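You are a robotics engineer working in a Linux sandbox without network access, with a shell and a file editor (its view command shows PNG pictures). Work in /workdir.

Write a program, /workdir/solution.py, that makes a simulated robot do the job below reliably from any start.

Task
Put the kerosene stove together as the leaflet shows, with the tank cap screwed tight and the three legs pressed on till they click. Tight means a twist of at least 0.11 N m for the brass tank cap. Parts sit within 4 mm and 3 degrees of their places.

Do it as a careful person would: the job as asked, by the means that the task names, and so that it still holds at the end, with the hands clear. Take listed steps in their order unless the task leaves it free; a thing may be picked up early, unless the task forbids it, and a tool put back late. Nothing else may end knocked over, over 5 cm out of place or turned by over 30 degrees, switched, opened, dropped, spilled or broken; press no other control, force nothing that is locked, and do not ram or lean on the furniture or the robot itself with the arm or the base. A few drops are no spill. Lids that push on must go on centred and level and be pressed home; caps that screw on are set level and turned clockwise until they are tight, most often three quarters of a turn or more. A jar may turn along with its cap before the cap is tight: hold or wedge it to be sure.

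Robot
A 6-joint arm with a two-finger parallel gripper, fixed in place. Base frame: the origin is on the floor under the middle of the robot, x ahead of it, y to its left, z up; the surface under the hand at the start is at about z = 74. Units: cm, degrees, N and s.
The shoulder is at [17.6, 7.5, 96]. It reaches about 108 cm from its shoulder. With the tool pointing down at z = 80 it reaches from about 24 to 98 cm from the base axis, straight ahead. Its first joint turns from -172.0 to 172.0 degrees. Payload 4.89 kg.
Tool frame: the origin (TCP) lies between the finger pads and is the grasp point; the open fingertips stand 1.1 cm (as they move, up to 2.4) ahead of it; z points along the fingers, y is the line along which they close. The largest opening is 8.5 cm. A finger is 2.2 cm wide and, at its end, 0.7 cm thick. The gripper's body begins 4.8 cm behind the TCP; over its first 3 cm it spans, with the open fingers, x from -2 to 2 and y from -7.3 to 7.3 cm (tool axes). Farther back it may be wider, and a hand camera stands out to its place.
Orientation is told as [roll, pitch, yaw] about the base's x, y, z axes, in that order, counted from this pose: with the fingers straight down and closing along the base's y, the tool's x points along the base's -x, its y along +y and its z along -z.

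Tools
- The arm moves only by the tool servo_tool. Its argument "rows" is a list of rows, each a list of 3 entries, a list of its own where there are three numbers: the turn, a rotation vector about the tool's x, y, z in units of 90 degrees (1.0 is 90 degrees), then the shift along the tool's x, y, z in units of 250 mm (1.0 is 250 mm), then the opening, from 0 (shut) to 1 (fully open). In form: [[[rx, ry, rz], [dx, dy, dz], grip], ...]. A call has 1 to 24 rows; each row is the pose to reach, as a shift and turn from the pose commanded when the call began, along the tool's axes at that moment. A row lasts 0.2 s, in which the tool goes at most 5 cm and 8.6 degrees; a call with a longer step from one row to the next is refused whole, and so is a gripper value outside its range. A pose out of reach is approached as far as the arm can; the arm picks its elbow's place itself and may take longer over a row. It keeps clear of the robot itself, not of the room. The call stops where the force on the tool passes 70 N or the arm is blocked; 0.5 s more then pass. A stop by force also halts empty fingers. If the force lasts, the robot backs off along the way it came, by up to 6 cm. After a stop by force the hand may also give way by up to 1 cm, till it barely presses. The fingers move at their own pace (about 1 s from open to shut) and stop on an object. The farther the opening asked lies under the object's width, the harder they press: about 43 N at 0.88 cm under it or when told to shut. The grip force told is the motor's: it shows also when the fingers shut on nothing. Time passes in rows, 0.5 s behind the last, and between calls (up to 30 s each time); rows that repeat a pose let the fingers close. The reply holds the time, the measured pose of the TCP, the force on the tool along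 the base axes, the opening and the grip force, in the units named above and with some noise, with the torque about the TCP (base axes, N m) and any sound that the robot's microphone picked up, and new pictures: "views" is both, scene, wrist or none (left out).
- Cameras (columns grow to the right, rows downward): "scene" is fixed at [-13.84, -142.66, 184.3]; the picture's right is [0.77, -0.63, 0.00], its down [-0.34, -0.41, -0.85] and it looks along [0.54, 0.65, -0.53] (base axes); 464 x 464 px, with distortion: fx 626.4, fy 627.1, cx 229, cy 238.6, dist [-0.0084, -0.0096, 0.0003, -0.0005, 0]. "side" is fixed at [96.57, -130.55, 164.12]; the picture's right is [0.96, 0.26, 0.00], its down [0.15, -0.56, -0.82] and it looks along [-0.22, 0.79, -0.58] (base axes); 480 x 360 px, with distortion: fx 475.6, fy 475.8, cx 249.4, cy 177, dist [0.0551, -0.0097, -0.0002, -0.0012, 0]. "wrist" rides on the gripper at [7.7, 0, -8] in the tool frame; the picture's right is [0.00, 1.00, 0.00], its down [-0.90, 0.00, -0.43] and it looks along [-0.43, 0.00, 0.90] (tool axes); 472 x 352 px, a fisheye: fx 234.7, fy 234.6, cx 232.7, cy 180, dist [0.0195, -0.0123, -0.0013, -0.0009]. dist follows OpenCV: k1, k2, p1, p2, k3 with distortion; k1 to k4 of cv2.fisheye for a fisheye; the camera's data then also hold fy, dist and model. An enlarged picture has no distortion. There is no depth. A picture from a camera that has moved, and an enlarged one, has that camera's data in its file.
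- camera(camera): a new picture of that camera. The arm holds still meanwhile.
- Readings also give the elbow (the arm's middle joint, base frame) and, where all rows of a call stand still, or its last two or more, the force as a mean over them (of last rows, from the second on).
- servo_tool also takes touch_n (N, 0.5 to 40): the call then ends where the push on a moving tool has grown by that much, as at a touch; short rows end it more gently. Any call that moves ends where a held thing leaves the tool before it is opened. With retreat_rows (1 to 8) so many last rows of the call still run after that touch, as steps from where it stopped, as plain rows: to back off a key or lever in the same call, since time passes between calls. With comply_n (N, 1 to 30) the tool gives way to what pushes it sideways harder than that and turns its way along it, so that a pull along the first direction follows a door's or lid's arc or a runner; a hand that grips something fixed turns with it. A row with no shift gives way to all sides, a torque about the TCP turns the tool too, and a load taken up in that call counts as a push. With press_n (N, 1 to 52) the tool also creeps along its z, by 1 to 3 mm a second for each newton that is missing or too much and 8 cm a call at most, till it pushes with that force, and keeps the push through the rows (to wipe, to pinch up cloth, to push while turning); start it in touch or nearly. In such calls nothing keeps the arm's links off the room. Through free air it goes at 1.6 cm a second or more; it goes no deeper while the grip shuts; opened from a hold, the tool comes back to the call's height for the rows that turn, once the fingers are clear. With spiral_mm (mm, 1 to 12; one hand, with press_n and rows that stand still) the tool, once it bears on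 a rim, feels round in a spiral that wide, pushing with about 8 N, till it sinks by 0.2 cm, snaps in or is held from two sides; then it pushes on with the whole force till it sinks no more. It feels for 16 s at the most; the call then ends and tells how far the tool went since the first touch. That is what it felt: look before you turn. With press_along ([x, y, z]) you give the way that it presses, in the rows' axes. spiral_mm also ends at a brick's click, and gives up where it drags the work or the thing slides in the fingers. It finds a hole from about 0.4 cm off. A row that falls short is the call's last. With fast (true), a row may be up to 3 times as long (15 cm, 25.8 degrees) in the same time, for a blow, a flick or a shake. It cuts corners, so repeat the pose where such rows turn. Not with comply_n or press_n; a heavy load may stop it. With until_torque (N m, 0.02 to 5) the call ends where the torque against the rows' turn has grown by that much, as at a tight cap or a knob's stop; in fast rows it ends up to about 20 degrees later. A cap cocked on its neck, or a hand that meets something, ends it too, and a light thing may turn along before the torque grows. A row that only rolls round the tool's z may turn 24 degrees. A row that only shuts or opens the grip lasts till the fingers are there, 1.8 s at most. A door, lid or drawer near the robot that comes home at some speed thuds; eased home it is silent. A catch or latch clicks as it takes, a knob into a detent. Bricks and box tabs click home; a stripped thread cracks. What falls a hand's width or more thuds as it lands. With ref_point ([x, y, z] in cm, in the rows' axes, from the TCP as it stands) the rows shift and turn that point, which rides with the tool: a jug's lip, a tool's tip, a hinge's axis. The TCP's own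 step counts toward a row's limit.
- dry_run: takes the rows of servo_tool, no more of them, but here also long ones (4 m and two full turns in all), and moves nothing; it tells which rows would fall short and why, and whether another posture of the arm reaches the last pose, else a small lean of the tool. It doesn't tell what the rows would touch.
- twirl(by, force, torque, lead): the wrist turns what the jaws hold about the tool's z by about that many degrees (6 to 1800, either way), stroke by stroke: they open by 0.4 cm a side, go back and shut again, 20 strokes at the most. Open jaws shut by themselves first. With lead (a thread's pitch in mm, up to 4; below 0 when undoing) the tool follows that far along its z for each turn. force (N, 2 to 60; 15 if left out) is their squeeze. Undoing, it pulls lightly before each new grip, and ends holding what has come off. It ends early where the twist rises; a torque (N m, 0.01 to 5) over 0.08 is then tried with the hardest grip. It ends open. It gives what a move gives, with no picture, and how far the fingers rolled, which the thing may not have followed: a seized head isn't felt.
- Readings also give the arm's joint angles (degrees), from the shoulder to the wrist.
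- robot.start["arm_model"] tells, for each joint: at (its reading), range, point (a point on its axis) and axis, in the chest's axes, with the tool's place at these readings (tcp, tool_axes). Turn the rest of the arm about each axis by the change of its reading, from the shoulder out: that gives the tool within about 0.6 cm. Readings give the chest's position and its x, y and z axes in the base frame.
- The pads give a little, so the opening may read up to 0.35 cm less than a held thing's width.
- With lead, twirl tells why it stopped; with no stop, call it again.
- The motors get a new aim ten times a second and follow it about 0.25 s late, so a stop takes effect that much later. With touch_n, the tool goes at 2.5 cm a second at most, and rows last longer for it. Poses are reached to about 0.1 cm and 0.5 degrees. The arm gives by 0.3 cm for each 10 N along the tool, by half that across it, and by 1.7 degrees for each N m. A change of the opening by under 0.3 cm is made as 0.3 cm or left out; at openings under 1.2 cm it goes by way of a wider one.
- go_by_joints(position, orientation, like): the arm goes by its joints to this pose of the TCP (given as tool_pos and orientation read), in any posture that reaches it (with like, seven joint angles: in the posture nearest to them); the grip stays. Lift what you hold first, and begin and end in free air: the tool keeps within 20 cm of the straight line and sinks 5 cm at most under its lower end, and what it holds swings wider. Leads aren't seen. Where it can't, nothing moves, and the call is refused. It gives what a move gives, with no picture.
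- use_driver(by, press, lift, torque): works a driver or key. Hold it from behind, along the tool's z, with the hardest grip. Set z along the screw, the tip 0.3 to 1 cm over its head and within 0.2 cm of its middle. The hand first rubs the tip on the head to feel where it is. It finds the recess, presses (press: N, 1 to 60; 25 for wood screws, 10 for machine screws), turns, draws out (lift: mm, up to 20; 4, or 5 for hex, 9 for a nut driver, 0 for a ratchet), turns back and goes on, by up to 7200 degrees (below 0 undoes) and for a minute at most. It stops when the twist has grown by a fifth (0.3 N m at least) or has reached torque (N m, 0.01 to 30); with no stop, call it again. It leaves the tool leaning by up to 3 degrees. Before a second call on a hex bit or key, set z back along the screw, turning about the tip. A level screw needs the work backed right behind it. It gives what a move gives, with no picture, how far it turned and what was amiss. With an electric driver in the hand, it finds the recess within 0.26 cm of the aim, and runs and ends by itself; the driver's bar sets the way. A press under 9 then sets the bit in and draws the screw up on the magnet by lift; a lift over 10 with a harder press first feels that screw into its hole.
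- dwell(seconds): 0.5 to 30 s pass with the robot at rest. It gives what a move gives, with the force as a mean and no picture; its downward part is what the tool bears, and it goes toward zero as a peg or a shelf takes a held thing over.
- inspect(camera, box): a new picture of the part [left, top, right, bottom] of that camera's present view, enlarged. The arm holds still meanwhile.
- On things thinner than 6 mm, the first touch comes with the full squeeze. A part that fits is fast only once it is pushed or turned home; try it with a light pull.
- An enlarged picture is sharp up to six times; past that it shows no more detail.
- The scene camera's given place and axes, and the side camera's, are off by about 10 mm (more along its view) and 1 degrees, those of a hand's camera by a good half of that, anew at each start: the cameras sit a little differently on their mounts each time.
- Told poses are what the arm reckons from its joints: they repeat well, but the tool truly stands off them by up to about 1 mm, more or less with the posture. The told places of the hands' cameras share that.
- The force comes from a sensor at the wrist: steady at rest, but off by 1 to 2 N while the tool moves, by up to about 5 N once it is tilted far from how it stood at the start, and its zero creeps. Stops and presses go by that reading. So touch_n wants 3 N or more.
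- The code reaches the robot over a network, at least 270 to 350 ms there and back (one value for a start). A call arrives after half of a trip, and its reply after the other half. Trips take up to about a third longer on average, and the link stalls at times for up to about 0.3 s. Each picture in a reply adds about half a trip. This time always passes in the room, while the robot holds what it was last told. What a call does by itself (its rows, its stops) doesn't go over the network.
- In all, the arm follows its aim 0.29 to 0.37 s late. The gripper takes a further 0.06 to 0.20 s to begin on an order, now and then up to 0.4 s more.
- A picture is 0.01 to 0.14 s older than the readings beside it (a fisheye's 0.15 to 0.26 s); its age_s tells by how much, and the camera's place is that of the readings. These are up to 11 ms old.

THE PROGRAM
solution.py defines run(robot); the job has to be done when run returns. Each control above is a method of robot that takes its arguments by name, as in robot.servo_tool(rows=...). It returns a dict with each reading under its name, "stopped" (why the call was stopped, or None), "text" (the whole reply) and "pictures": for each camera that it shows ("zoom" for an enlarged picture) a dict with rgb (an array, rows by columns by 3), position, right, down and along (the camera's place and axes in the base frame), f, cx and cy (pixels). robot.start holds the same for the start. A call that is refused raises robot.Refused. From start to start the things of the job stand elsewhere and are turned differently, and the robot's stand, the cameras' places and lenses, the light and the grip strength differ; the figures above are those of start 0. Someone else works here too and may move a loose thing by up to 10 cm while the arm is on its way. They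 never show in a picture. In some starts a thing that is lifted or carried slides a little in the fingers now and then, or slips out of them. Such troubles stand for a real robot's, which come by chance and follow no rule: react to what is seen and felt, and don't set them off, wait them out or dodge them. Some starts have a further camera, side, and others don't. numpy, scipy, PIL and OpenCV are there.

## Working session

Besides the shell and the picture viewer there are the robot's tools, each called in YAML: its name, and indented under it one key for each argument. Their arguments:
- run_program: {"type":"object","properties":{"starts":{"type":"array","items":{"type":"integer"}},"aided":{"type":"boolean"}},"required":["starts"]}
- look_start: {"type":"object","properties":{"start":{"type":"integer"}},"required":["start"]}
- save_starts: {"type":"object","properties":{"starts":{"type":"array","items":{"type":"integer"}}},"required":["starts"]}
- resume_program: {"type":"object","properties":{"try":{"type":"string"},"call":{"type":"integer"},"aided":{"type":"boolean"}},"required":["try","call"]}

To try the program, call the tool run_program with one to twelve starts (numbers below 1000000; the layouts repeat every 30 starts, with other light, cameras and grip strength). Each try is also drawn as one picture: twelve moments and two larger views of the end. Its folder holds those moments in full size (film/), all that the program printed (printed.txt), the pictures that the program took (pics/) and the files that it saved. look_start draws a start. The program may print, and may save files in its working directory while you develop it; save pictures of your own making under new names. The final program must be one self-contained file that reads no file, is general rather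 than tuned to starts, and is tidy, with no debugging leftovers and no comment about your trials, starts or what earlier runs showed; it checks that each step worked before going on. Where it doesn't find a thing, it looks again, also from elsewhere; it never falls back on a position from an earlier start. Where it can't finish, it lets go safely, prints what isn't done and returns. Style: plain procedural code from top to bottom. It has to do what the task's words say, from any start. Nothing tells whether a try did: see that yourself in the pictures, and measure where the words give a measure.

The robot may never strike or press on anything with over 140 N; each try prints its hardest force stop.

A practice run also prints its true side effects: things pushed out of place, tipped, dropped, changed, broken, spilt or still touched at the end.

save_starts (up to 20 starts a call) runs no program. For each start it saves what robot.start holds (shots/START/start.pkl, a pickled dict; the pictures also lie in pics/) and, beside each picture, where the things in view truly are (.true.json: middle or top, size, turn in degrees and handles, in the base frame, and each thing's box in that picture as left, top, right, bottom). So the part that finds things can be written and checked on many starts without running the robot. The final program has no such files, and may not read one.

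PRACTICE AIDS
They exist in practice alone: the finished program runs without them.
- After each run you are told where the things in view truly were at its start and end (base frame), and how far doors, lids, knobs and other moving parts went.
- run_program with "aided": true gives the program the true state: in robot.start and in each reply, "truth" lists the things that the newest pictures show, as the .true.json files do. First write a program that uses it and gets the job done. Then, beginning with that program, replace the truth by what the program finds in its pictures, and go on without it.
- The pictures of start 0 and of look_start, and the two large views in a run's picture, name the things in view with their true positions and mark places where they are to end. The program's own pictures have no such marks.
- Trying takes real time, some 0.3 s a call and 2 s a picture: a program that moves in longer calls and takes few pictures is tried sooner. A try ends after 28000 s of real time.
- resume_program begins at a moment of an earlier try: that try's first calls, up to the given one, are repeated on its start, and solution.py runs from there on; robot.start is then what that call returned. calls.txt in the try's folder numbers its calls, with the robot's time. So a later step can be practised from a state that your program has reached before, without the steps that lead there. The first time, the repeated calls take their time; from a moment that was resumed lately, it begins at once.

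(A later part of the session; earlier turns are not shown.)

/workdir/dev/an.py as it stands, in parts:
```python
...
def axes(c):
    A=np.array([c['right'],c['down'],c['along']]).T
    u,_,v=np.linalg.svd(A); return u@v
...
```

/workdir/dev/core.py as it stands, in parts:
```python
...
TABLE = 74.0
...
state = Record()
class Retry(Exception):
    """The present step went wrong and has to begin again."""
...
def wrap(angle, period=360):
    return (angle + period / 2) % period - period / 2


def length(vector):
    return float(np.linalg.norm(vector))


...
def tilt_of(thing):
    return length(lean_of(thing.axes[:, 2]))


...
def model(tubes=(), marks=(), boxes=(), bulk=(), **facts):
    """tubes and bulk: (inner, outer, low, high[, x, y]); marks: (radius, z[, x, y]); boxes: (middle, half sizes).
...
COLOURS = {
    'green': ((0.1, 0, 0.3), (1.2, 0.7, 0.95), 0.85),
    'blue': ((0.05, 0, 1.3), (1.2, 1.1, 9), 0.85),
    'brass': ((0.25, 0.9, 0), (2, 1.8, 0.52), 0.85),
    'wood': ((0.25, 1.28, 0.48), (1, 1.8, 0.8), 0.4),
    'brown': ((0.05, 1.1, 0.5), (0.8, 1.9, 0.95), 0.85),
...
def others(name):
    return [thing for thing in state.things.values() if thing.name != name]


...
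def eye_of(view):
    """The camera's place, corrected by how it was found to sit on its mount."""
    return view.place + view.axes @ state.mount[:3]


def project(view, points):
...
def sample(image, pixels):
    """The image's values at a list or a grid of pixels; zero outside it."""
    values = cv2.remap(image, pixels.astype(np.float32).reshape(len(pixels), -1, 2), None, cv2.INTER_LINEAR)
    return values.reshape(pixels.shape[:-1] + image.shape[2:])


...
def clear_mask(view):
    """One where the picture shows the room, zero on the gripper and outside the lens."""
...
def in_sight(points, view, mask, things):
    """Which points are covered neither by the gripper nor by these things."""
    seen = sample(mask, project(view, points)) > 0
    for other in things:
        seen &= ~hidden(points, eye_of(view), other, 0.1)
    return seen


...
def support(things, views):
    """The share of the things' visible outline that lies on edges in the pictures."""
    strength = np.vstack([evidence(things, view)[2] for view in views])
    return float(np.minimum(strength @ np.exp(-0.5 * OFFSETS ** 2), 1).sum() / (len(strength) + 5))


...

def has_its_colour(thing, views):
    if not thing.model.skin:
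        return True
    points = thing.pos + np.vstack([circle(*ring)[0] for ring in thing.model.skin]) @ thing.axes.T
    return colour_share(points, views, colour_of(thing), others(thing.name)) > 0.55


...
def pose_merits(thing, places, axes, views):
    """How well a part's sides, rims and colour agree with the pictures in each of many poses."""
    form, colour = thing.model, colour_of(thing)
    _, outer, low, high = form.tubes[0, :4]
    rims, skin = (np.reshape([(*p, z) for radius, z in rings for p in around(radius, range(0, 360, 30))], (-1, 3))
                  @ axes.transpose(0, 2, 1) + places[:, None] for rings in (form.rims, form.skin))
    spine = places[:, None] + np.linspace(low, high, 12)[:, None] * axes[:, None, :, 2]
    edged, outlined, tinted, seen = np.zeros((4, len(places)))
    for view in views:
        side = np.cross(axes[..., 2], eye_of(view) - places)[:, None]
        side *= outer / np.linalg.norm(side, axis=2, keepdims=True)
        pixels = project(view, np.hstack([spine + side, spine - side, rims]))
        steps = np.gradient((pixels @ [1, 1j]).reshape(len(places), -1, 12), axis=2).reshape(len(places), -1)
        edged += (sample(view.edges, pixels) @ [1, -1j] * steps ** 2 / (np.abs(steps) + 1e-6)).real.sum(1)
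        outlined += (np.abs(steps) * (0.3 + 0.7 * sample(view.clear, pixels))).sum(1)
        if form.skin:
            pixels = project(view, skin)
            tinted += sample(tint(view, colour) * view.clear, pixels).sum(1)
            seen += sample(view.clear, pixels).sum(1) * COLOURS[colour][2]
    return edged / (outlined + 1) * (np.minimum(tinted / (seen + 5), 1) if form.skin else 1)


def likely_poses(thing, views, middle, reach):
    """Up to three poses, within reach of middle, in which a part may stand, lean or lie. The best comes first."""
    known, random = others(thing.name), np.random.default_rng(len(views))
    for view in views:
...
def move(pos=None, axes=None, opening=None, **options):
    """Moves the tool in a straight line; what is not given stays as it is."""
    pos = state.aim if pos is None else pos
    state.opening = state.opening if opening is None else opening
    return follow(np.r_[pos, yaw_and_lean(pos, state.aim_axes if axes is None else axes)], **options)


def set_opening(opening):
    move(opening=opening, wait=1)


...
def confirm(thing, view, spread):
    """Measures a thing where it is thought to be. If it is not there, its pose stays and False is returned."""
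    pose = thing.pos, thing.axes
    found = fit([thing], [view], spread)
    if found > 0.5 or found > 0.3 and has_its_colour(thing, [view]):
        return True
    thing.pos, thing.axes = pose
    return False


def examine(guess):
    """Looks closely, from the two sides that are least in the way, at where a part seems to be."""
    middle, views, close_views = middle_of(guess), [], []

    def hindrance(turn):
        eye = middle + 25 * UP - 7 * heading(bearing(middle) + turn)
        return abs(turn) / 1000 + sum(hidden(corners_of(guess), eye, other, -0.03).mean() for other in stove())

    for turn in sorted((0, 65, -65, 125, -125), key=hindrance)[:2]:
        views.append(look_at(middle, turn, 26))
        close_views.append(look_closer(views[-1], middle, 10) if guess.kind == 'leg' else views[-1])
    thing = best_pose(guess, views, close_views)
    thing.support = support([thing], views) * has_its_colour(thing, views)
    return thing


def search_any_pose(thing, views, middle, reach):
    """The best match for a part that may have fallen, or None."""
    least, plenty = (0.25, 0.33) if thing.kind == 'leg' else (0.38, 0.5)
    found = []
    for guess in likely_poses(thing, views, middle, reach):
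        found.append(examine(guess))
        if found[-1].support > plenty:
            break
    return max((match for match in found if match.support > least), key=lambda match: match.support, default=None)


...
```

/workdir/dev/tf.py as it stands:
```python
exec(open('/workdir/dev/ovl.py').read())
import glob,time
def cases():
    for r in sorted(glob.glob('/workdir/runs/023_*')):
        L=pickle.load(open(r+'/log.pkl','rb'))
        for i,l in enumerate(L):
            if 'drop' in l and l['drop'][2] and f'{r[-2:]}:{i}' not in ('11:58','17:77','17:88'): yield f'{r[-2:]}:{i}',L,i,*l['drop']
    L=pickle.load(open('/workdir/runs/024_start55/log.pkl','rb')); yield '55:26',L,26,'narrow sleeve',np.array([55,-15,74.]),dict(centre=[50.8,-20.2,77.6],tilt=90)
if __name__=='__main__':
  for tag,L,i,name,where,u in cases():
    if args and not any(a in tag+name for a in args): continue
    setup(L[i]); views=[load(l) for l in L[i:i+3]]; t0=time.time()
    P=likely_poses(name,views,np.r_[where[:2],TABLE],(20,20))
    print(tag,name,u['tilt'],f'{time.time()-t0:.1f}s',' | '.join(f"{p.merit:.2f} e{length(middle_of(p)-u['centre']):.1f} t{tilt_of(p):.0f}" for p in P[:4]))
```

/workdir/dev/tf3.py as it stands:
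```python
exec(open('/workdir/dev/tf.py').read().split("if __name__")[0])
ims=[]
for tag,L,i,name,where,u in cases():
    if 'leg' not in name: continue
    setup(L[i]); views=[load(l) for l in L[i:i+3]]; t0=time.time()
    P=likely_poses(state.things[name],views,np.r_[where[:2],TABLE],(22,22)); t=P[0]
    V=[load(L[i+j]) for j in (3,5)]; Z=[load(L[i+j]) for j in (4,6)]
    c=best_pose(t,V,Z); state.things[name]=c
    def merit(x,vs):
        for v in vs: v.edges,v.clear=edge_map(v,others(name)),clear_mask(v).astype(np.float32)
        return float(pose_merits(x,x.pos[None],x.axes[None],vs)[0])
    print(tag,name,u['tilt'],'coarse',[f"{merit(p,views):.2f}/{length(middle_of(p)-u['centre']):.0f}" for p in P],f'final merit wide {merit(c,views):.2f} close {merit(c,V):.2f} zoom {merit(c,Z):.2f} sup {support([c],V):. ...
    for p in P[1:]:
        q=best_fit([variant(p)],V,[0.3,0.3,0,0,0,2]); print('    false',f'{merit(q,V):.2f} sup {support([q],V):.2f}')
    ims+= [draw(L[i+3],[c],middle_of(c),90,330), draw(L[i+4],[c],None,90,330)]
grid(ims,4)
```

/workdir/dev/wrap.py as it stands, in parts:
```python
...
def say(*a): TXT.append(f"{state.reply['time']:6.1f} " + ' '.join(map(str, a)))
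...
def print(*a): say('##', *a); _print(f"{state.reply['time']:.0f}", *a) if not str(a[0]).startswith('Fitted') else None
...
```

View /workdir/dev/t.png

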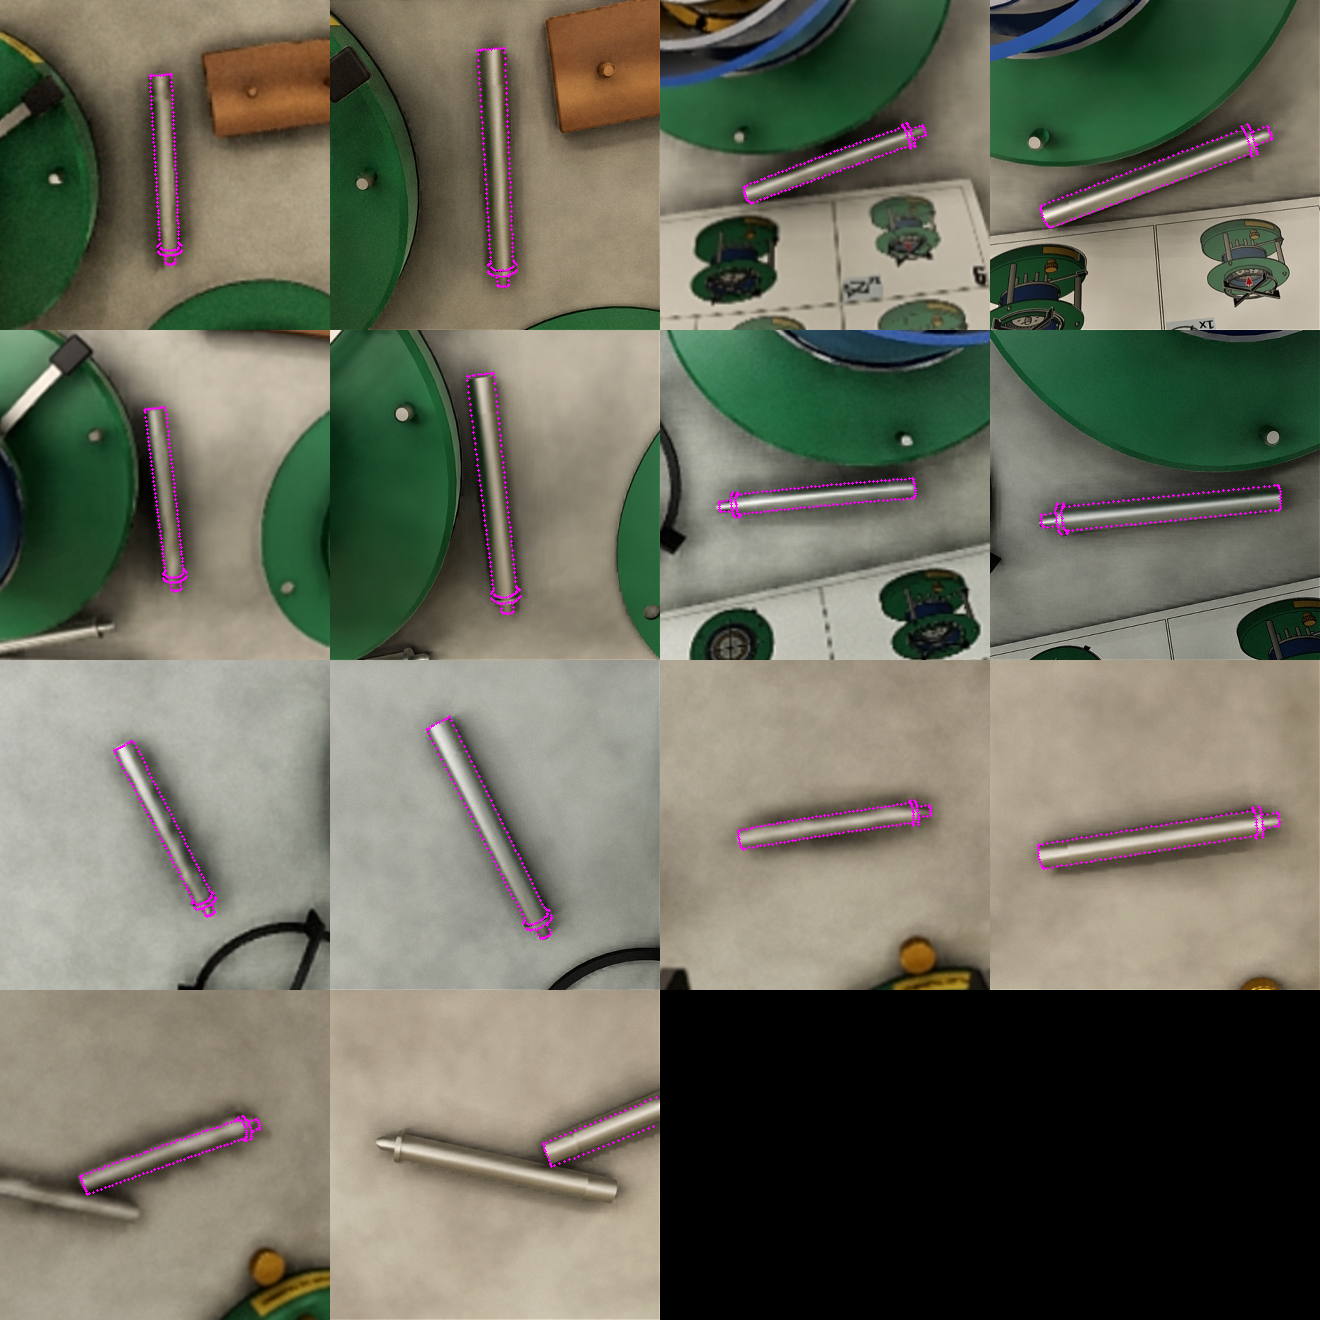

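```bash
cd /workdir/runs; grep -h "Again\|Stopped" 0[12]*/printed.txt | sed 's/^[0-9 ]*//' | sort | uniq -c | sort -rn | head -40; ls -d 0* | wc -l; grep -l "left the" */trace.txt | wc -l; grep -h "left the tool" */calls.txt | head -3
```

```text
     22 Again: the spreader is no longer where it was seen.
      7 Again: the wide sleeve is no longer where it was seen.
      7 Again: the top ring does not go down onto its seat.
      7 Again: the narrow sleeve is no longer where it was seen.
      7 Again: the leg 2 is no longer where it was seen.
      7 Again: the cap is not seen in the fingers.
      3 Stopped: the spreader could not be fitted. Not done: spreader, wide sleeve, jacket, leg 1, leg 2, leg 3, top ring, pan support
      3 Again: the cap is no longer where it was seen.
      2 Again: the wide sleeve left the fingers.
      2 Again: the spreader left the fingers.
      2 Again: the leg 1 is no longer where it was seen.
      2 Again: the jacket is no longer where it was seen.
      1 Stopped: the wide sleeve could not be fitted. Not done: wide sleeve, jacket, leg 1, leg 2, leg 3, top ring, pan support
      1 Stopped: the top ring could not be fitted. Not done: top ring, pan support
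      1 Stopped: the stove is not to be found. Not done: cap, narrow sleeve, spreader, wide sleeve, jacket, leg 1, leg 2, leg 3, top ring, pan support
      1 Stopped: the narrow sleeve could not be fitted. Not done: narrow sleeve, spreader, wide sleeve, jacket, leg 1, leg 2, leg 3, top ring, pan support
      1 Stopped: the leg 2 could not be fitted. Not done: leg 2, leg 3, top ring, pan support
      1 Stopped: the cap could not be fitted. Not done: cap, narrow sleeve, spreader, wide sleeve, jacket, leg 1, leg 2, leg 3, top ring, pan support
      1 Stopped: not in place at the end: jacket. Not done: see above
      1 Again: the top ring left the fingers.
      1 Again: the top ring is no longer where it was seen.
      1 Again: the top ring does not sit square in the fingers.
      1 Again: the pan support left the fingers.
      1 Again: the narrow sleeve left the fingers.
      1 Again: the narrow sleeve has shifted too far in the fingers.
      1 Again: the leg 2 does not go down onto its seat.
      1 Again: the fingers did not close on the leg 1.
      1 Again: the cap left the fingers.
      1 Again: the cap does not sit in its place.
66
9
```

```bash
cd /workdir/dev; python3 - <<'E'
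s=open('core.py').read()
def rep(a,b):
    global s
    assert s.count(a)==1,(s.count(a),a)
    s=s.replace(a,b)
rep('''def has_its_colour(thing, views):
    if not thing.model.skin:
        return True
''','''def gleam(view, spine):
    """Where a steel rod through these points is brighter along its middle than at both its flanks."""
    side = np.cross(spine[..., -1:, :] - spine[..., :1, :], eye_of(view) - spine)
    side /= np.linalg.norm(side, axis=-1, keepdims=True)
    shades = [sample(view.image, project(view, spine + step * side)).sum(-1) for step in (-0.85, -0.25, 0, 0.25, 0.85)]
    return (np.max(shades[1:4], 0) > 1.15 * np.maximum(shades[0], shades[4])) & (np.min(shades, 0) > 0)


def is_fallen_leg(thing):
    return thing.kind == 'leg' and tilt_of(thing) > 45


def has_its_colour(thing, views):
    if is_fallen_leg(thing):
        spine = thing.pos + np.arange(0.5, 12.6, 0.5)[:, None] * thing.axes[:, 2]
        hits = np.concatenate([gleam(view, spine)[in_sight(spine, view, clear_mask(view), others(thing.name))]
                               for view in views])
        return hits.sum() > 0.7 * len(hits) + 1
    if not thing.model.skin:
        return True
''')
rep('''            seen += sample(view.clear, pixels).sum(1) * COLOURS[colour][2]
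    return edged / (outlined + 1) * (np.minimum(tinted / (seen + 5), 1) if form.skin else 1)
''','''            seen += sample(view.clear, pixels).sum(1) * COLOURS[colour][2]
        else:
            clear = sample(view.clear, project(view, spine))
            tinted += (gleam(view, spine) * clear).sum(1)
            seen += clear.sum(1) * 0.7
    return edged / (outlined + 1) * np.minimum(tinted / (seen + 5), 1)
''')
rep('''    if found > 0.5 or found > 0.3 and has_its_colour(thing, [view]):''','''    if found > 0.5 or found > (0.12 if is_fallen_leg(thing) else 0.3) and has_its_colour(thing, [view]):''')
rep('''    thing.support = support([thing], views) * has_its_colour(thing, views)''','''    thing.support = support([thing], close_views) * has_its_colour(thing, views)''')
rep('''(0.25, 0.33) if thing.kind == 'leg' else''','''(0.2, 0.3) if thing.kind == 'leg' else''')
open('core.py','w').write(s)
E
sed -i "s/print('    false',f'{merit(q,V):.2f} sup {support(\[q\],V):.2f}')/print('    false',f'{merit(q,V):.2f} sup {support([q],V):.2f}',has_its_colour(q,V))/; s/zsup {support(\[c\],Z):.2f}')/zsup {support([c],Z):.2f}',has_its_colour(c,V),[has_its_colour(c,[v]) for v in V+Z])/" tf3.py; python3 tf3.py
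```

```text
12:54 leg 2 89 coarse ['0.59/0'] final merit wide 0.53 close 0.54 zoom 0.39 sup 0.26 zsup 0.43 True [True, True, True, True]
13:45 leg 1 89 coarse ['0.67/4', '0.58/1', '0.46/6'] final merit wide 0.63 close 0.64 zoom 0.50 sup 0.30 zsup 0.44 True [True, True, True, True]
    false 0.53 sup 0.34 True
    false 0.57 sup 0.40 True
13:67 leg 2 89 coarse ['0.62/1'] final merit wide 0.61 close 0.59 zoom 0.49 sup 0.25 zsup 0.46 True [True, True, True, True]
18:45 leg 1 89 coarse ['0.58/1', '0.44/6', '0.35/11'] final merit wide 0.46 close 0.46 zoom 0.42 sup 0.24 zsup 0.42 True [True, True, True, True]
    false 0.16 sup 0.24 True
    false 0.16 sup 0.26 False
18:67 leg 2 89 coarse ['0.29/1', '0.22/21', '0.20/29'] final merit wide 0.28 close 0.46 zoom 0.32 sup 0.30 zsup 0.39 True [True, True, True, True]
    false 0.10 sup 0.21 False
    false -0.00 sup 0.15 False
21:62 leg 1 89 coarse ['0.32/1', '0.31/15', '0.27/17'] final merit wide 0.29 close 0.57 zoom 0.23 sup 0.15 zsup 0.27 True [True, True, True, True]
    false 0.17 sup 0.27 True
    false 0.24 sup 0.23 False
21:73 leg 2 89 coarse ['0.66/10', '0.59/0', '0.53/8'] final merit wide 0.65 close 0.49 zoom 0.35 sup 0.25 zsup 0.33 True [True, True, True, True]
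    false 0.58 sup 0.29 True
    false 0.09 sup 0.18 False
```

```bash
cd /workdir/runs; for f in $(grep -l "left the" */trace.txt); do echo "== $f"; grep -B6 "left the tool" $f | grep -v "fit " | cut -c1-170; grep "left the fingers" $f; done | head -70
```

```text
== 021_start19/trace.txt
 200.7 search ['narrow sleeve', '', '', ''] -> narrow sleeve
 200.7 choose_grasp ['narrow sleeve'] -> (array([0.  , 0.  , 4.51]), array([-45.01,   0.  ,  -0.  ,   0.  ]), 8.5)
 214.7   move set_opening p=[52.4, -34.25, 78.56] o=[0.0, 0.1, -45.1] F=[-0.1, -0.4, 0.8] w=7.17  None
 221.6   move travel p=[56.62, -25.28, 97.1] o=[-0.2, 0.1, -30.8] F=[0.3, -0.8, 0.4] w=1.12 thud stopped in row 5: the held thing left the tool; the commande
--
 310.1 choose_grasp ['wide sleeve'] -> (array([-4.77, -1.28,  9.28]), array([-74.99,   0.  ,  -0.  ,   0.  ]), 2.4)
 317.8 has_its_colour ['wide sleeve', ''] -> True
 321.6 has_its_colour ['wide sleeve', ''] -> True
 324.4   move set_opening p=[41.44, -60.85, 83.29] o=[0.2, 0.0, -74.9] F=[0.1, -0.5, 0.2] w=0.35  None
 326.2   move pick_up p=[41.4, -60.85, 86.29] o=[0.3, 0.0, -75.0] F=[0.2, 0.1, -0.2] w=0.0  stopped in row 4: the held thing left the tool; the commande
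 221.6 ## Again: the narrow sleeve left the fingers.
 326.2 ## Again: the wide sleeve left the fingers.
== 021_start3/trace.txt
 244.4 search ['spreader', '', '', ''] -> spreader
 244.4 choose_grasp ['spreader'] -> (array([0.  , 0.  , 3.43]), array([-31.92,   0.  ,  -0.  ,   0.  ]), 4.0)
 260.2   move set_opening p=[47.2, -13.74, 77.41] o=[0.0, -0.1, -32.0] F=[1.1, -0.4, 1.0] w=1.36  None
 267.3   move travel p=[62.01, -6.68, 95.27] o=[-0.1, 0.0, -14.9] F=[-0.6, 0.1, 0.3] w=0.0 thud stopped in row 7: the held thing left the tool; the commande
--
 310.3 search ['wide sleeve', '', '', ''] -> wide sleeve
 310.3 choose_grasp ['wide sleeve'] -> (array([-4.28, -2.47,  9.28]), array([-59.99,   0.  ,  -0.  ,   0.  ]), 2.4)
 324.4   move set_opening p=[51.25, -47.8, 83.29] o=[-0.1, -0.1, -59.8] F=[0.8, 0.5, 0.5] w=0.4  None
 329.1   move travel p=[51.28, -47.74, 102.28] o=[-0.2, -0.1, -59.9] F=[0.3, 0.2, -0.1] w=0.0 thud stopped in row 7: the held thing left the tool; the commande
 267.3 ## Again: the spreader left the fingers.
 329.1 ## Again: the wide sleeve left the fingers.
== 022_start7/trace.txt
 248.8 choose_grasp ['spreader'] -> (array([0.  , 0.  , 3.43]), array([-41.67,   0.  ,  -0.  ,   0.  ]), 4.0)
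 264.2   move set_opening p=[46.73, -29.33, 77.45] o=[0.1, 0.0, -41.7] F=[-0.2, -0.4, 0.2] w=1.36  None
 269.0   carry [ 47. -29.  80.] [ 49. -27.  79.] [ 51. -24.  83.] [ 53. -22.  84.] [ 56. -20.  90.] [ 58. -17.  95.] [ 60. -15.  95.] [ 62. -12.  95.] [ 65. -10.  95.]
 269.0   move set_on_seat p=[53.19, -22.3, 84.64] o=[0.0, 0.0, -26.7] F=[-0.4, -0.7, -0.4] w=0.0  stopped in row 6: the held thing left the tool; the commande
 269.0 ## Again: the spreader left the fingers.
== 022_start9/trace.txt
 265.3 ## Stopped: the stove is not to be found. Not done: cap, narrow sleeve, spreader, wide sleeve, jacket, leg 1, leg 2, leg 3, top ring, pan support
 270.0   carry [ 88. -20. 101.] [ 86. -16.  94.] [ 84. -12.  90.] [82. -7. 90.] [80. -3. 84.] [78.  0. 79.] [73. -1. 79.] [69. -2. 79.] [64. -3. 79.]
 270.0   move put_on_table p=[85.66, -14.79, 92.98] o=[1.0, -1.0, -74.3] F=[0.1, 4.3, -1.1] w=0.0  stopped in row 7: the held thing left the tool; the commande
 270.0 ## The hand could not be taken clear: the cap left the fingers.
== 023_start11/trace.txt
 178.4 choose_grasp ['jacket'] -> (array([-5.32, -3.07, 10.78]), array([-60.01,   0.  ,  -0.  ,   0.  ]), 2.4)
 190.5   move set_opening p=[68.66, -61.14, 84.85] o=[0.0, 0.0, -59.8] F=[0.0, 0.3, 0.4] w=0.35  None
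 194.8   carry [ 69. -61.  88.] [ 63. -57.  87.] [ 58. -52.  87.] [ 54. -47.  87.] [ 57. -41.  91.] [ 60. -35.  94.] [ 64. -28. 105.] [ 67. -22. 105.] [ 70. -16. 105.]
 194.8   move set_on_seat p=[58.94, -52.47, 87.39] o=[0.0, -0.5, -46.0] F=[0.0, 0.3, 0.3] w=0.0  stopped in row 6: the held thing left the tool; the commande
 194.8 ## retry the jacket left the fingers
== 023_start16/trace.txt
 422.1 choose_grasp ['cap'] -> (array([0. , 0. , 2.6]), array([ 0.,  0., -0.,  0.]), 5.0)
 439.4   move set_opening p=[44.73, 9.81, 76.61] o=[0.1, 0.2, 0.0] F=[-0.3, 0.1, 0.0] w=2.88  None
 445.8   carry [45. 10. 80.] [46.  4. 79.] [48. -2. 79.] [49. -7. 79.] [ 51. -13.  79.] [ 52. -18.  79.] [ 54. -24.  79.] [ 55. -30.  79.] [ 56. -35.  85.]
 445.8   move assemble p=[53.43, -23.91, 78.98] o=[0.3, 0.3, -26.0] F=[-0.2, -0.2, 0.1] w=0.0  stopped in row 15: the held thing left the tool; the command
 445.8 ## skip cap the cap left the fingers
== 024_start41/trace.txt
 508.9 choose_grasp ['top ring'] -> (array([-2.89,  6.21,  2.98]), array([33.76,  0.  , -0.  ,  0.  ]), 1.8)
 526.3   move set_opening p=[69.89, 37.63, 77.04] o=[0.1, -0.1, 33.6] F=[-1.1, -0.5, 0.0] w=0.35  None
 530.8   carry [70. 38. 80.] [73. 33. 80.] [73. 28. 81.] [72. 23. 91.] [71. 17. 99.] [70. 12. 99.] [69.  7. 99.] [69.  2. 99.] [68. -4. 99.]
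 530.8   move set_on_seat p=[73.28, 29.54, 79.95] o=[0.1, 0.2, 31.2] F=[-0.1, 0.1, 0.5] w=0.0  stopped in row 4: the held thing left the tool; the commande
 530.8 ## Again: the top ring left the fingers.
== 024_start42/trace.txt
  67.2 choose_grasp ['cap'] -> (array([0. , 0. , 2.6]), array([45.,  0., -0.,  0.]), 5.0)
  81.3   move set_opening p=[36.04, 41.14, 76.65] o=[0.1, -0.2, 45.1] F=[-0.9, -0.5, 0.6] w=2.88  None
  87.5   carry [36. 41. 87.] [36. 35. 88.] [37. 29. 83.] [37. 23. 83.] [37. 17. 79.] [39. 11. 79.] [44.  9. 79.] [49.  6. 86.] [55.  3. 89.]
  87.5   move set_on_seat p=[37.23, 19.24, 79.27] o=[0.2, -0.2, 24.6] F=[-0.8, -0.3, -0.1] w=0.0  stopped in row 14: the held thing left the tool; the command
  87.5 ## Again: the cap left the fingers.
== 025_start44/trace.txt
 593.9   move set_opening p=[72.72, -29.32, 76.94] o=[-0.1, 0.0, -5.2] F=[-0.9, -1.0, 1.5] w=2.67  None
 598.5   carry [ 73. -29.  92.] [ 72. -26.  99.] [ 71. -22.  99.] [ 71. -19. 100.] [ 70. -15. 100.] [ 69. -12. 100.] [ 68.  -8. 100.] [ 68.  -5. 100.] [ 67.  -1. 100.]
 598.5   move set_on_seat p=[72.62, -29.12, 92.23] o=[-0.2, -0.2, -5.7] F=[0.1, 0.1, 0.2] w=0.0  stopped in row 6: the held thing left the tool; the commande
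 598.5 ## Again: the pan support left the fingers.
```

```bash
cd /workdir/dev; cat > inject.py <<'E'

# ======== DROP INJECTION
RNG = np.random.default_rng()
PLAN = {n: RNG.uniform(0.2, 1.0) for n in PICK()}
_follow2 = follow
def follow(stations, **k):
    if sys._getframe(1).f_code.co_name == 'carry' and sys._getframe(2).f_code.co_name == 'set_on_seat' and state.held.name in PLAN:
        thing = state.held; f = PLAN.pop(thing.name)
        _follow2(stations[:max(2, int(f * len(stations)))], **k)
        state.held = None; w = state.reply['opening']; z = thing.pos[2] - TABLE
        d = length((thing.pos - state.things['tank'].pos)[:2])
        move(opening=min(8.5, w + 0.7), wait=3); move(opening=0, wait=1)
        print(f'INJECT {thing.name} f={f:.2f} height {z:.1f} from tank {d:.1f} now w={state.reply["opening"]}')
        if state.reply['opening'] > 0.2: set_opening(min(8.5, w + 1.5))
        raise Retry(f'the {thing.name} left the fingers')
    if sys._getframe(1).f_code.co_name == 'carry': say('  carry', *[np.round(x, 0) for x in stations[::5, :3]])
    return _follow2(stations, **k)
E
cat > mk.sh <<'E'
#!/bin/bash
# usage: mk.sh [python expression giving the parts to drop]
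cd /workdir/dev
if [ -z "$1" ]; then cat core.py wrap.py > ../solution.py; else (cat core.py wrap.py; echo "PICK = lambda: $1"; cat inject.py) > ../solution.py; fi
python3 -c "import ast;ast.parse(open('/workdir/solution.py').read())"
E
chmod +x mk.sh; ./mk.sh "[RNG.choice(LEGS)]"
```

```text
(no output)
```

run_program:
  starts: [0,1,2]
  aided: true

```text
start 0: the program ran to its end; ended at 599 s after 248 calls; force stops 0; side effects: none; picture: runs/026_start0/film.png
truly, at the start (base frame, cm): stove tank middle [75.0, -5.0, 79.1], turned -90.0 degrees; narrow flame sleeve middle [60.5, -24.9, 77.3], turned -99.0 degrees; wide flame sleeve middle [73.7, -56.8, 78.1], turned 2.0 degrees; heat jacket middle [95.1, -54.8, 78.9], turned 40.0 degrees; flame spreader middle [52.2, -8.7, 75.1], turned -94.0 degrees; stove top ring middle [83.4, 25.6, 74.8], turned -71.0 degrees; pan support middle [83.3, -29.6, 75.6], turned -50.0 degrees; brass tank cap middle [52.5, -0.1, 74.7], turned 138.0 degrees; stove leg middle [63.4, 24.2, 82.6], turned -113.0 degrees; stove leg middle [61.1, 18.8, 82.6], turned -113.0 degrees; stove leg middle [58.8, 13.5, 82.6], turned -113.0 degrees
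truly, at the end (base frame, cm): stove tank middle [75.4, -4.9, 79.1], turned -91.0 degrees; narrow flame sleeve middle [75.5, -4.9, 86.7], turned -69.0 degrees; wide flame sleeve middle [75.4, -4.9, 87.5], turned 47.0 degrees; heat jacket middle [75.5, -4.9, 88.3], turned 153.0 degrees; flame spreader middle [75.4, -4.9, 90.5], turned -75.0 degrees; stove top ring middle [83.4, 25.6, 74.8], turned -71.0 degrees; pan support middle [83.3, -29.6, 75.6], turned -50.0 degrees; brass tank cap middle [65.1, -6.5, 81.2], turned -140.0 degrees; stove leg middle [63.4, 24.2, 82.6], turned -113.0 degrees; stove leg middle [61.1, 18.9, 82.6], turned -113.0 degrees; stove leg middle [80.7, 7.9, 81.2], turned -105.0 degrees; peg board middle [61.1, 18.8, 75.4], turned -113.0 degrees
387 INJECT leg 1 f=0.63 height 10.9 from tank 13.7 now w=0.0
387 Again: the leg 1 left the fingers.
594 Stopped: the leg 1 is not to be found. Not done: leg 1, leg 2, leg 3, top ring, pan support
cpu 114 pics 107

start 1: the program ran to its end; ended at 660 s after 273 calls; force stops 0; side effects: none; picture: runs/026_start1/film.png
truly, at the start (base frame, cm): stove tank middle [70.0, 0.0, 79.1], turned -90.0 degrees; narrow flame sleeve middle [54.9, -31.5, 77.3], turned -87.0 degrees; wide flame sleeve middle [50.2, -45.7, 78.1], turned 128.0 degrees; heat jacket middle [80.6, -49.4, 78.9], turned 155.0 degrees; flame spreader middle [48.6, -11.5, 75.1], turned -52.0 degrees; stove top ring middle [77.2, 31.3, 74.8], turned -76.0 degrees; pan support middle [79.0, -23.5, 75.6], turned -45.0 degrees; brass tank cap middle [55.2, 46.4, 74.7], turned 81.0 degrees; stove leg middle [52.9, 29.8, 82.6], turned -93.0 degrees; stove leg middle [52.6, 24.0, 82.6], turned -93.0 degrees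; stove leg middle [52.2, 18.2, 82.6], turned -93.0 degrees
truly, at the end (base frame, cm): stove tank middle [70.1, -0.3, 79.1], turned -93.0 degrees; narrow flame sleeve middle [70.1, -0.3, 86.7], turned -42.0 degrees; wide flame sleeve middle [70.2, -0.4, 87.5], turned -174.0 degrees; heat jacket middle [70.1, -0.4, 88.3], turned -161.0 degrees; flame spreader middle [70.1, -0.3, 90.5], turned -30.0 degrees; stove top ring middle [77.2, 31.3, 74.8], turned -76.0 degrees; pan support middle [79.0, -23.5, 75.6], turned -45.0 degrees; brass tank cap middle [59.8, -1.7, 81.2], turned 48.0 degrees; stove leg middle [52.9, 29.8, 82.6], turned -93.0 degrees; stove leg middle [72.5, -57.7, 74.9], turned -11.0 degrees; stove leg middle [80.9, -0.8, 86.2], turned -121.0 degrees
446 INJECT leg 2 f=0.92 height 14.4 from tank 12.8 now w=1.64
448 Again: the leg 2 left the fingers.
656 Stopped: the leg 2 is not to be found. Not done: leg 2, leg 3, top ring, pan support
cpu 113 pics 114

start 2: the program ran to its end; ended at 902 s after 363 calls; force stops 0; side effects: none; picture: runs/026_start2/film.png
truly, at the start (base frame, cm): stove tank middle [75.0, -15.0, 79.1], turned -90.0 degrees; narrow flame sleeve middle [55.9, -38.9, 77.3], turned -143.0 degrees; wide flame sleeve middle [70.3, -59.4, 78.1], turned 152.0 degrees; heat jacket middle [92.0, -64.2, 78.9], turned 176.0 degrees; flame spreader middle [53.0, -15.5, 75.1], turned 10.0 degrees; stove top ring middle [82.6, 16.3, 74.8], turned -75.0 degrees; pan support middle [79.9, -37.9, 75.6], turned -67.0 degrees; brass tank cap middle [55.7, 13.7, 74.7], turned -110.0 degrees; stove leg middle [63.9, 16.7, 82.6], turned -88.0 degrees; stove leg middle [64.1, 10.9, 82.6], turned -88.0 degrees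; stove leg middle [64.3, 5.1, 82.6], turned -88.0 degrees; peg board middle [64.1, 10.9, 75.4], turned -88.0 degrees
truly, at the end (base frame, cm): stove tank middle [75.2, -14.9, 79.1], turned -92.0 degrees; narrow flame sleeve middle [75.1, -14.9, 86.7], turned -98.0 degrees; wide flame sleeve middle [75.2, -14.8, 87.5], turned -146.0 degrees; heat jacket middle [75.1, -14.8, 88.3], turned -57.0 degrees; flame spreader middle [75.1, -14.9, 90.5], turned 45.0 degrees; stove top ring middle [82.6, 16.3, 74.8], turned -75.0 degrees; pan support middle [79.9, -37.9, 75.6], turned -67.0 degrees; brass tank cap middle [64.9, -16.4, 81.2], turned -168.0 degrees; stove leg middle [56.8, -40.4, 74.8], turned 29.0 degrees; stove leg middle [70.0, -5.4, 86.2], turned -73.0 degrees; stove leg middle [85.9, -15.2, 86.2], turned 36.0 degrees
515 INJECT leg 3 f=0.21 height 7.9 from tank 26.2 now w=0.0
515 Again: the leg 3 left the fingers.
564 Again: the leg 3 does not sit square in the fingers.
693 Again: the leg 3 is no longer where it was seen.
740 Again: the leg 3 is no longer where it was seen.
896 Stopped: the leg 3 is not to be found. Not done: leg 3, top ring, pan support
cpu 157 pics 144
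```

```bash
cd /workdir/runs; for s in 0 1 2; do echo "=== $s"; sed -n '/INJECT/,$p' 026_start$s/trace.txt | grep -v "fit best_fit\|fit follow_stove\|fit is_in_place" | cut -c1-210 | head -70; done
```

```text
=== 0
 386.7 ## INJECT leg 1 f=0.63 height 10.9 from tank 13.7 now w=0.0
 386.7 ## Again: the leg 1 left the fingers.
 398.6 likely_poses ['leg 1', '', '', ''] -> [(array([92.94, -0.55, 79.39]), 40), (array([62.44, 18.26, 75.23]), 89), (array([95.63,  1.65, 75.07]), 87)]
 408.8 examine ['leg 1'] -> ('leg 1', array([91.85,  2.83, 85.62]), 143, 0.0, 'err [13.37 -8.74 -1.36] true tilt 0')
 418.0 examine ['leg 1'] -> ('leg 1', array([59.82, 10.21, 74.91]), 90, 0.0, 'err [ 1.54 -2.07 -7.69] true tilt 0')
 429.6 examine ['leg 1'] -> ('leg 1', array([96.45, -7.78, 74.92]), 90, 0.0, 'err [15.75 -8.48 -6.28] true tilt 0')
 429.6 search_any_pose ['leg 1', '', '', ''] -> None
 454.6 likely_poses ['leg 1', '', '', ''] -> [(array([95.58,  2.73, 75.1 ]), 92), (array([ 92.9 , -14.94,  78.92]), 47), (array([ 84.98, -74.03,  77.37]), 65)]
 488.4 examine ['leg 1'] -> ('leg 1', array([95.84, -7.69, 74.92]), 90, 0.0, 'err [15.14 -8.39 -6.28] true tilt 0')
 499.7 examine ['leg 1'] -> ('leg 1', array([ 92.43, -12.62,  81.33]), 142, 0.0, 'err [ 14.06 -24.32  -5.52] true tilt 0')
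 511.1 examine ['leg 1'] -> ('leg 1', array([ 85.54, -69.88,  74.91]), 90, 0.0, 'err [  4.85 -84.98  -6.29] true tilt 0')
 511.1 search_any_pose ['leg 1', '', '', ''] -> None
 534.1 likely_poses ['leg 1', '', '', ''] -> [(array([ 86.37, -74.4 ,  79.99]), 29), (array([93.84,  7.47, 77.83]), 60), (array([62.3 , 17.98, 75.39]), 87)]
 568.9 examine ['leg 1'] -> ('leg 1', array([ 85.75, -74.29,  74.  ]), 0, 0.17, 'err [  5.05 -82.19   0.  ] true tilt 0')
 581.4 examine ['leg 1'] -> ('leg 1', array([93.53,  4.83, 78.67]), 125, 0.0, 'err [14.51  2.56 -6.7 ] true tilt 0')
 593.5 examine ['leg 1'] -> ('leg 1', array([59.81, 10.21, 74.92]), 90, 0.0, 'err [ 1.53 -2.07 -7.68] true tilt 0')
 593.5 search_any_pose ['leg 1', '', '', ''] -> None
 593.5 ## Stopped: the leg 1 is not to be found. Not done: leg 1, leg 2, leg 3, top ring, pan support
=== 1
 445.8 ## INJECT leg 2 f=0.92 height 14.4 from tank 12.8 now w=1.64
 447.7   move move p=[64.53, 11.32, 99.78] o=[0.2, -0.2, -48.6] F=[0.3, 0.0, -0.3] w=3.08  None
 447.7 ## Again: the leg 2 left the fingers.
 461.1 likely_poses ['leg 2', '', '', ''] -> [(array([76.42, -1.12, 88.63]), 38), (array([53.75, 22.76, 75.44]), 90), (array([54.57, 22.49, 80.72]), 11)]
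 471.3 examine ['leg 2'] -> ('leg 2', array([76.02, -0.81, 74.  ]), 0, 0.14, 'err [  2.52  -1.81 -23.4 ] true tilt 2')
 480.7 examine ['leg 2'] -> ('leg 2', array([55.09, 28.41, 74.92]), 90, 0.0, 'err [ 1.81 -8.58 -7.68] true tilt 0')
 492.3 examine ['leg 2'] -> ('leg 2', array([54.65, 22.64, 74.  ]), 0, 0.08, 'err [  3.65   1.64 -23.3 ] true tilt 2')
 492.3 search_any_pose ['leg 2', '', '', ''] -> None
 516.0 likely_poses ['leg 2', '', '', ''] -> [(array([53.61, 22.15, 75.34]), 86), (array([ 54.55, -73.77,  79.02]), 46), (array([91.56,  0.1 , 74.89]), 89)]
 548.9 examine ['leg 2'] -> ('leg 2', array([55.08, 28.39, 74.9 ]), 90, 0.0, 'err [ 1.81 -8.6  -7.7 ] true tilt 0')
 562.9 examine ['leg 2'] -> ('leg 2', array([ 54.39, -73.79,  74.  ]), 0, 0.03, 'err [  4.99  -6.99 -22.9 ] true tilt 8')
 574.4 examine ['leg 2'] -> ('leg 2', array([90.11, -2.48, 74.9 ]), 90, 0.0, 'err [  5.69   6.12 -29.5 ] true tilt 3')
 574.4 search_any_pose ['leg 2', '', '', ''] -> None
 598.6 likely_poses ['leg 2', '', '', ''] -> [(array([53.98, 25.05, 75.22]), 88), (array([53.47, 20.04, 75.45]), 91), (array([ 83.86, -68.72,  80.08]), 27)]
 630.0 examine ['leg 2'] -> ('leg 2', array([55.1 , 28.43, 74.88]), 90, 0.0, 'err [ 1.82 -8.56 -7.72] true tilt 0')
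 641.6 examine ['leg 2'] -> ('leg 2', array([55.12, 28.4 , 74.88]), 90, 0.0, 'err [ 1.84 -8.59 -7.72] true tilt 0')
 651.3   move move p=[74.42, -60.24, 107.59] o=[0.0, -19.6, -41.2] F=[-0.6, 0.6, -0.2] w=8.51 thud None
 655.6 examine ['leg 2'] -> ('leg 2', array([ 84.25, -68.28,  74.  ]), 0, 0.13, 'err [ 11.75 -10.58   6.3 ] true tilt 89')
 655.6 search_any_pose ['leg 2', '', '', ''] -> None
 655.6 ## Stopped: the leg 2 is not to be found. Not done: leg 2, leg 3, top ring, pan support
=== 2
 514.7 ## INJECT leg 3 f=0.21 height 7.9 from tank 26.2 now w=0.0
 514.7 ## Again: the leg 3 left the fingers.
 527.9 likely_poses ['leg 3', '', '', ''] -> [(array([62.5 ,  1.16, 76.05]), 78), (array([62.21,  5.92, 80.08]), 26)]
 538.0 examine ['leg 3'] -> ('leg 3', array([62.64,  8.33, 77.9 ]), 100, 0.43, 'err [-0.25  0.24  0.73] true tilt 99')
 538.0 search_any_pose ['leg 3', '', '', ''] -> ('leg 3', array([62.64,  8.33, 77.9 ]), 100, 0.43, 'err [-0.25  0.24  0.73] true tilt 99')
 538.0 choose_grasp ['leg 3'] -> (array([-1.72, -0.04,  9.51]), array([-90.74,  -4.81,   0.06,   0.  ]), 4.0, 100)
 555.2   fit confirm leg 3+0 v[80] s=0.47 pos=[62.8   8.73 77.9 ] d=[0.16 0.41 0.  ] tilt=100.2 yaw=-92.2 err [-0.13  0.65  0.73] true tilt 99 
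 558.8   fit confirm leg 3+0 v[81] s=0.48 pos=[62.82  9.03 77.9 ] d=[0.02 0.29 0.  ] tilt=100.2 yaw=-92.1 err [-0.09  0.94  0.73] true tilt 99 
 561.5   move move p=[62.62, -0.99, 77.87] o=[0.2, -4.7, -90.6] F=[-0.8, -0.1, -0.6] w=1.48  None
 563.7   fit measure_held leg 3+0 v[82] s=0.47 pos=[62.75  8.99 80.55] d=[ 0.01 -0.01 -0.35] tilt=100.5 yaw=-92.1 err [-0.03  0.91  0.34] true tilt 100 
 563.7   fit measure_held leg 3+0 v[82] s=0.49 pos=[62.77  8.7  80.4 ] d=[ 0.03 -0.3  -0.5 ] tilt=99.0 yaw=-93.5 err [-0.05  0.59  0.37] true tilt 100 
 563.7 ## Again: the leg 3 does not sit square in the fingers.
 563.7   carry [ 63.  -1. 102.] [ 60.  -6. 102.] [ 56. -10.  92.] [ 53. -15.  90.] [ 54. -20.  88.] [ 55. -25.  88.] [ 56. -31.  80.] [ 57. -36.  80.] [ 58. -42.  80.]
 577.1   move move p=[57.66, -41.65, 77.11] o=[0.1, -15.3, -58.3] F=[0.5, 0.9, 0.6] w=1.48  stopped in row 16: the force on the tool changed by as much 
 580.3   move move p=[57.68, -41.66, 77.2] o=[0.1, -15.4, -58.3] F=[0.6, 0.8, 0.2] w=4.05  None
 581.9 put_on_table [] -> None
 594.5 likely_poses ['leg 3', '', '', ''] -> [(array([ 56.23, -40.03,  74.87]), 90)]
 604.9 examine ['leg 3'] -> ('leg 3', array([ 53.38, -33.97,  74.9 ]), 90, 0.0, 'err [0.36 0.3  0.1 ] true tilt 89')
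 604.9 search_any_pose ['leg 3', '', '', ''] -> None
 627.2 likely_poses ['leg 3', '', '', ''] -> [(array([ 56.61, -39.87,  75.31]), 94)]
 661.7 examine ['leg 3'] -> ('leg 3', array([ 53.4 , -33.96,  74.9 ]), 90, 0.32, 'err [0.38 0.32 0.1 ] true tilt 89')
 661.7 search_any_pose ['leg 3', '', '', ''] -> ('leg 3', array([ 53.4 , -33.96,  74.9 ]), 90, 0.32, 'err [0.38 0.32 0.1 ] true tilt 89')
 672.4   fit views_of_stove tank+3 v[100, 101] s=0.63 pos=[ 75.07 -14.79  74.  ] d=[-0.01 -0.02  0.  ] tilt=0.0 yaw=-1.5 err [-0.13  0.11  0.  ] true tilt 0 
 672.4 is_in_place ['jacket', ''] -> True
 672.4 is_in_place ['wide sleeve', ''] -> True
 672.4 is_in_place ['spreader', ''] -> True
 672.4 review_stove [] -> None
 672.4 choose_grasp ['leg 3'] -> (array([-1.73,  0.53, 10.94]), array([-58.32,  31.91,  19.7 ,  -0.  ]), 4.0, 90)
 687.3   fit confirm leg 3+0 v[102] s=0.31 pos=[ 53.4  -34.33  74.9 ] d=[-0.   -0.38  0.  ] tilt=90.0 yaw=-41.3 err [ 0.37 -0.07  0.1 ] true tilt 89 
 690.8   fit confirm leg 3+0 v[103] s=0.28 pos=[ 53.7  -34.18  74.9 ] d=[0.3  0.16 0.  ] tilt=90.0 yaw=-41.5 err [0.64 0.07 0.1 ] true tilt 89 
 693.2 ## Again: the leg 3 is no longer where it was seen.
 706.2 likely_poses ['leg 3', '', '', ''] -> [(array([ 56.16, -40.06,  74.95]), 88), (array([ 61.18, -19.14,  81.58]), 46)]
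 716.8 examine ['leg 3'] -> ('leg 3', array([ 53.4 , -33.98,  74.91]), 90, 0.32, 'err [0.38 0.29 0.1 ] true tilt 89')
 716.8 search_any_pose ['leg 3', '', '', ''] -> ('leg 3', array([ 53.4 , -33.98,  74.91]), 90, 0.32, 'err [0.38 0.29 0.1 ] true tilt 89')
 716.8 choose_grasp ['leg 3'] -> (array([-1.79, -0.14, 10.94]), array([-58.33,  31.92,  19.69,  -0.  ]), 4.0, 90)
 734.1   fit confirm leg 3+0 v[111] s=0.32 pos=[ 53.43 -34.3   74.91] d=[ 0.02 -0.32  0.  ] tilt=90.0 yaw=-63.2 err [ 0.35 -0.06  0.1 ] true tilt 89 
 737.8   fit confirm leg 3+0 v[112] s=0.26 pos=[ 53.63 -34.09  74.91] d=[0.2 0.2 0. ] tilt=90.0 yaw=-62.9 err [0.59 0.17 0.1 ] true tilt 89 
 740.0 ## Again: the leg 3 is no longer where it was seen.
 752.9 likely_poses ['leg 3', '', '', ''] -> [(array([ 56.26, -40.19,  74.85]), 89)]
 763.3 examine ['leg 3'] -> ('leg 3', array([ 53.41, -33.99,  74.92]), 90, 0.0, 'err [0.4  0.29 0.12] true tilt 89')
 763.3 search_any_pose ['leg 3', '', '', ''] -> None
 786.8 likely_poses ['leg 3', '', '', ''] -> [(array([ 56.59, -39.87,  75.15]), 86), (array([65.32, 10.23, 75.23]), 88)]
 821.9 examine ['leg 3'] -> ('leg 3', array([ 53.37, -33.95,  74.9 ]), 90, 0.0, 'err [0.36 0.33 0.1 ] true tilt 89')
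 834.2 examine ['leg 3'] -> ('leg 3', array([66.11, 15.65, 74.92]), 90, 0.0, 'err [ -3.55  13.86 -11.28] true tilt 0')
 834.2 search_any_pose ['leg 3', '', '', ''] -> None
 860.5 likely_poses ['leg 3', '', '', ''] -> [(array([ 56.47, -40.23,  74.82]), 89)]
 896.1 examine ['leg 3'] -> ('leg 3', array([ 53.39, -33.97,  74.91]), 90, 0.0, 'err [0.37 0.31 0.11] true tilt 89')
 896.1 search_any_pose ['leg 3', '', '', ''] -> None
 896.1 ## Stopped: the leg 3 is not to be found. Not done: leg 3, top ring, pan support
```

```bash
cd /workdir/dev; ./mk.sh; cat > chk.py <<'E'
import sys,glob,re,os
for d in sorted(glob.glob(f'/workdir/runs/{sys.argv[1]}_*')):
    print(os.path.basename(d), sorted(os.listdir(d)) if len(sys.argv)>2 else '')
E
python3 chk.py 026 x
```

```text
026_start0 ['calls.txt', 'film', 'film.png', 'log.pkl', 'pics', 'printed.txt', 'solution.py', 'trace.txt']
026_start1 ['calls.txt', 'film', 'film.png', 'log.pkl', 'pics', 'printed.txt', 'solution.py', 'trace.txt']
026_start2 ['calls.txt', 'film', 'film.png', 'log.pkl', 'pics', 'printed.txt', 'solution.py', 'trace.txt']
```

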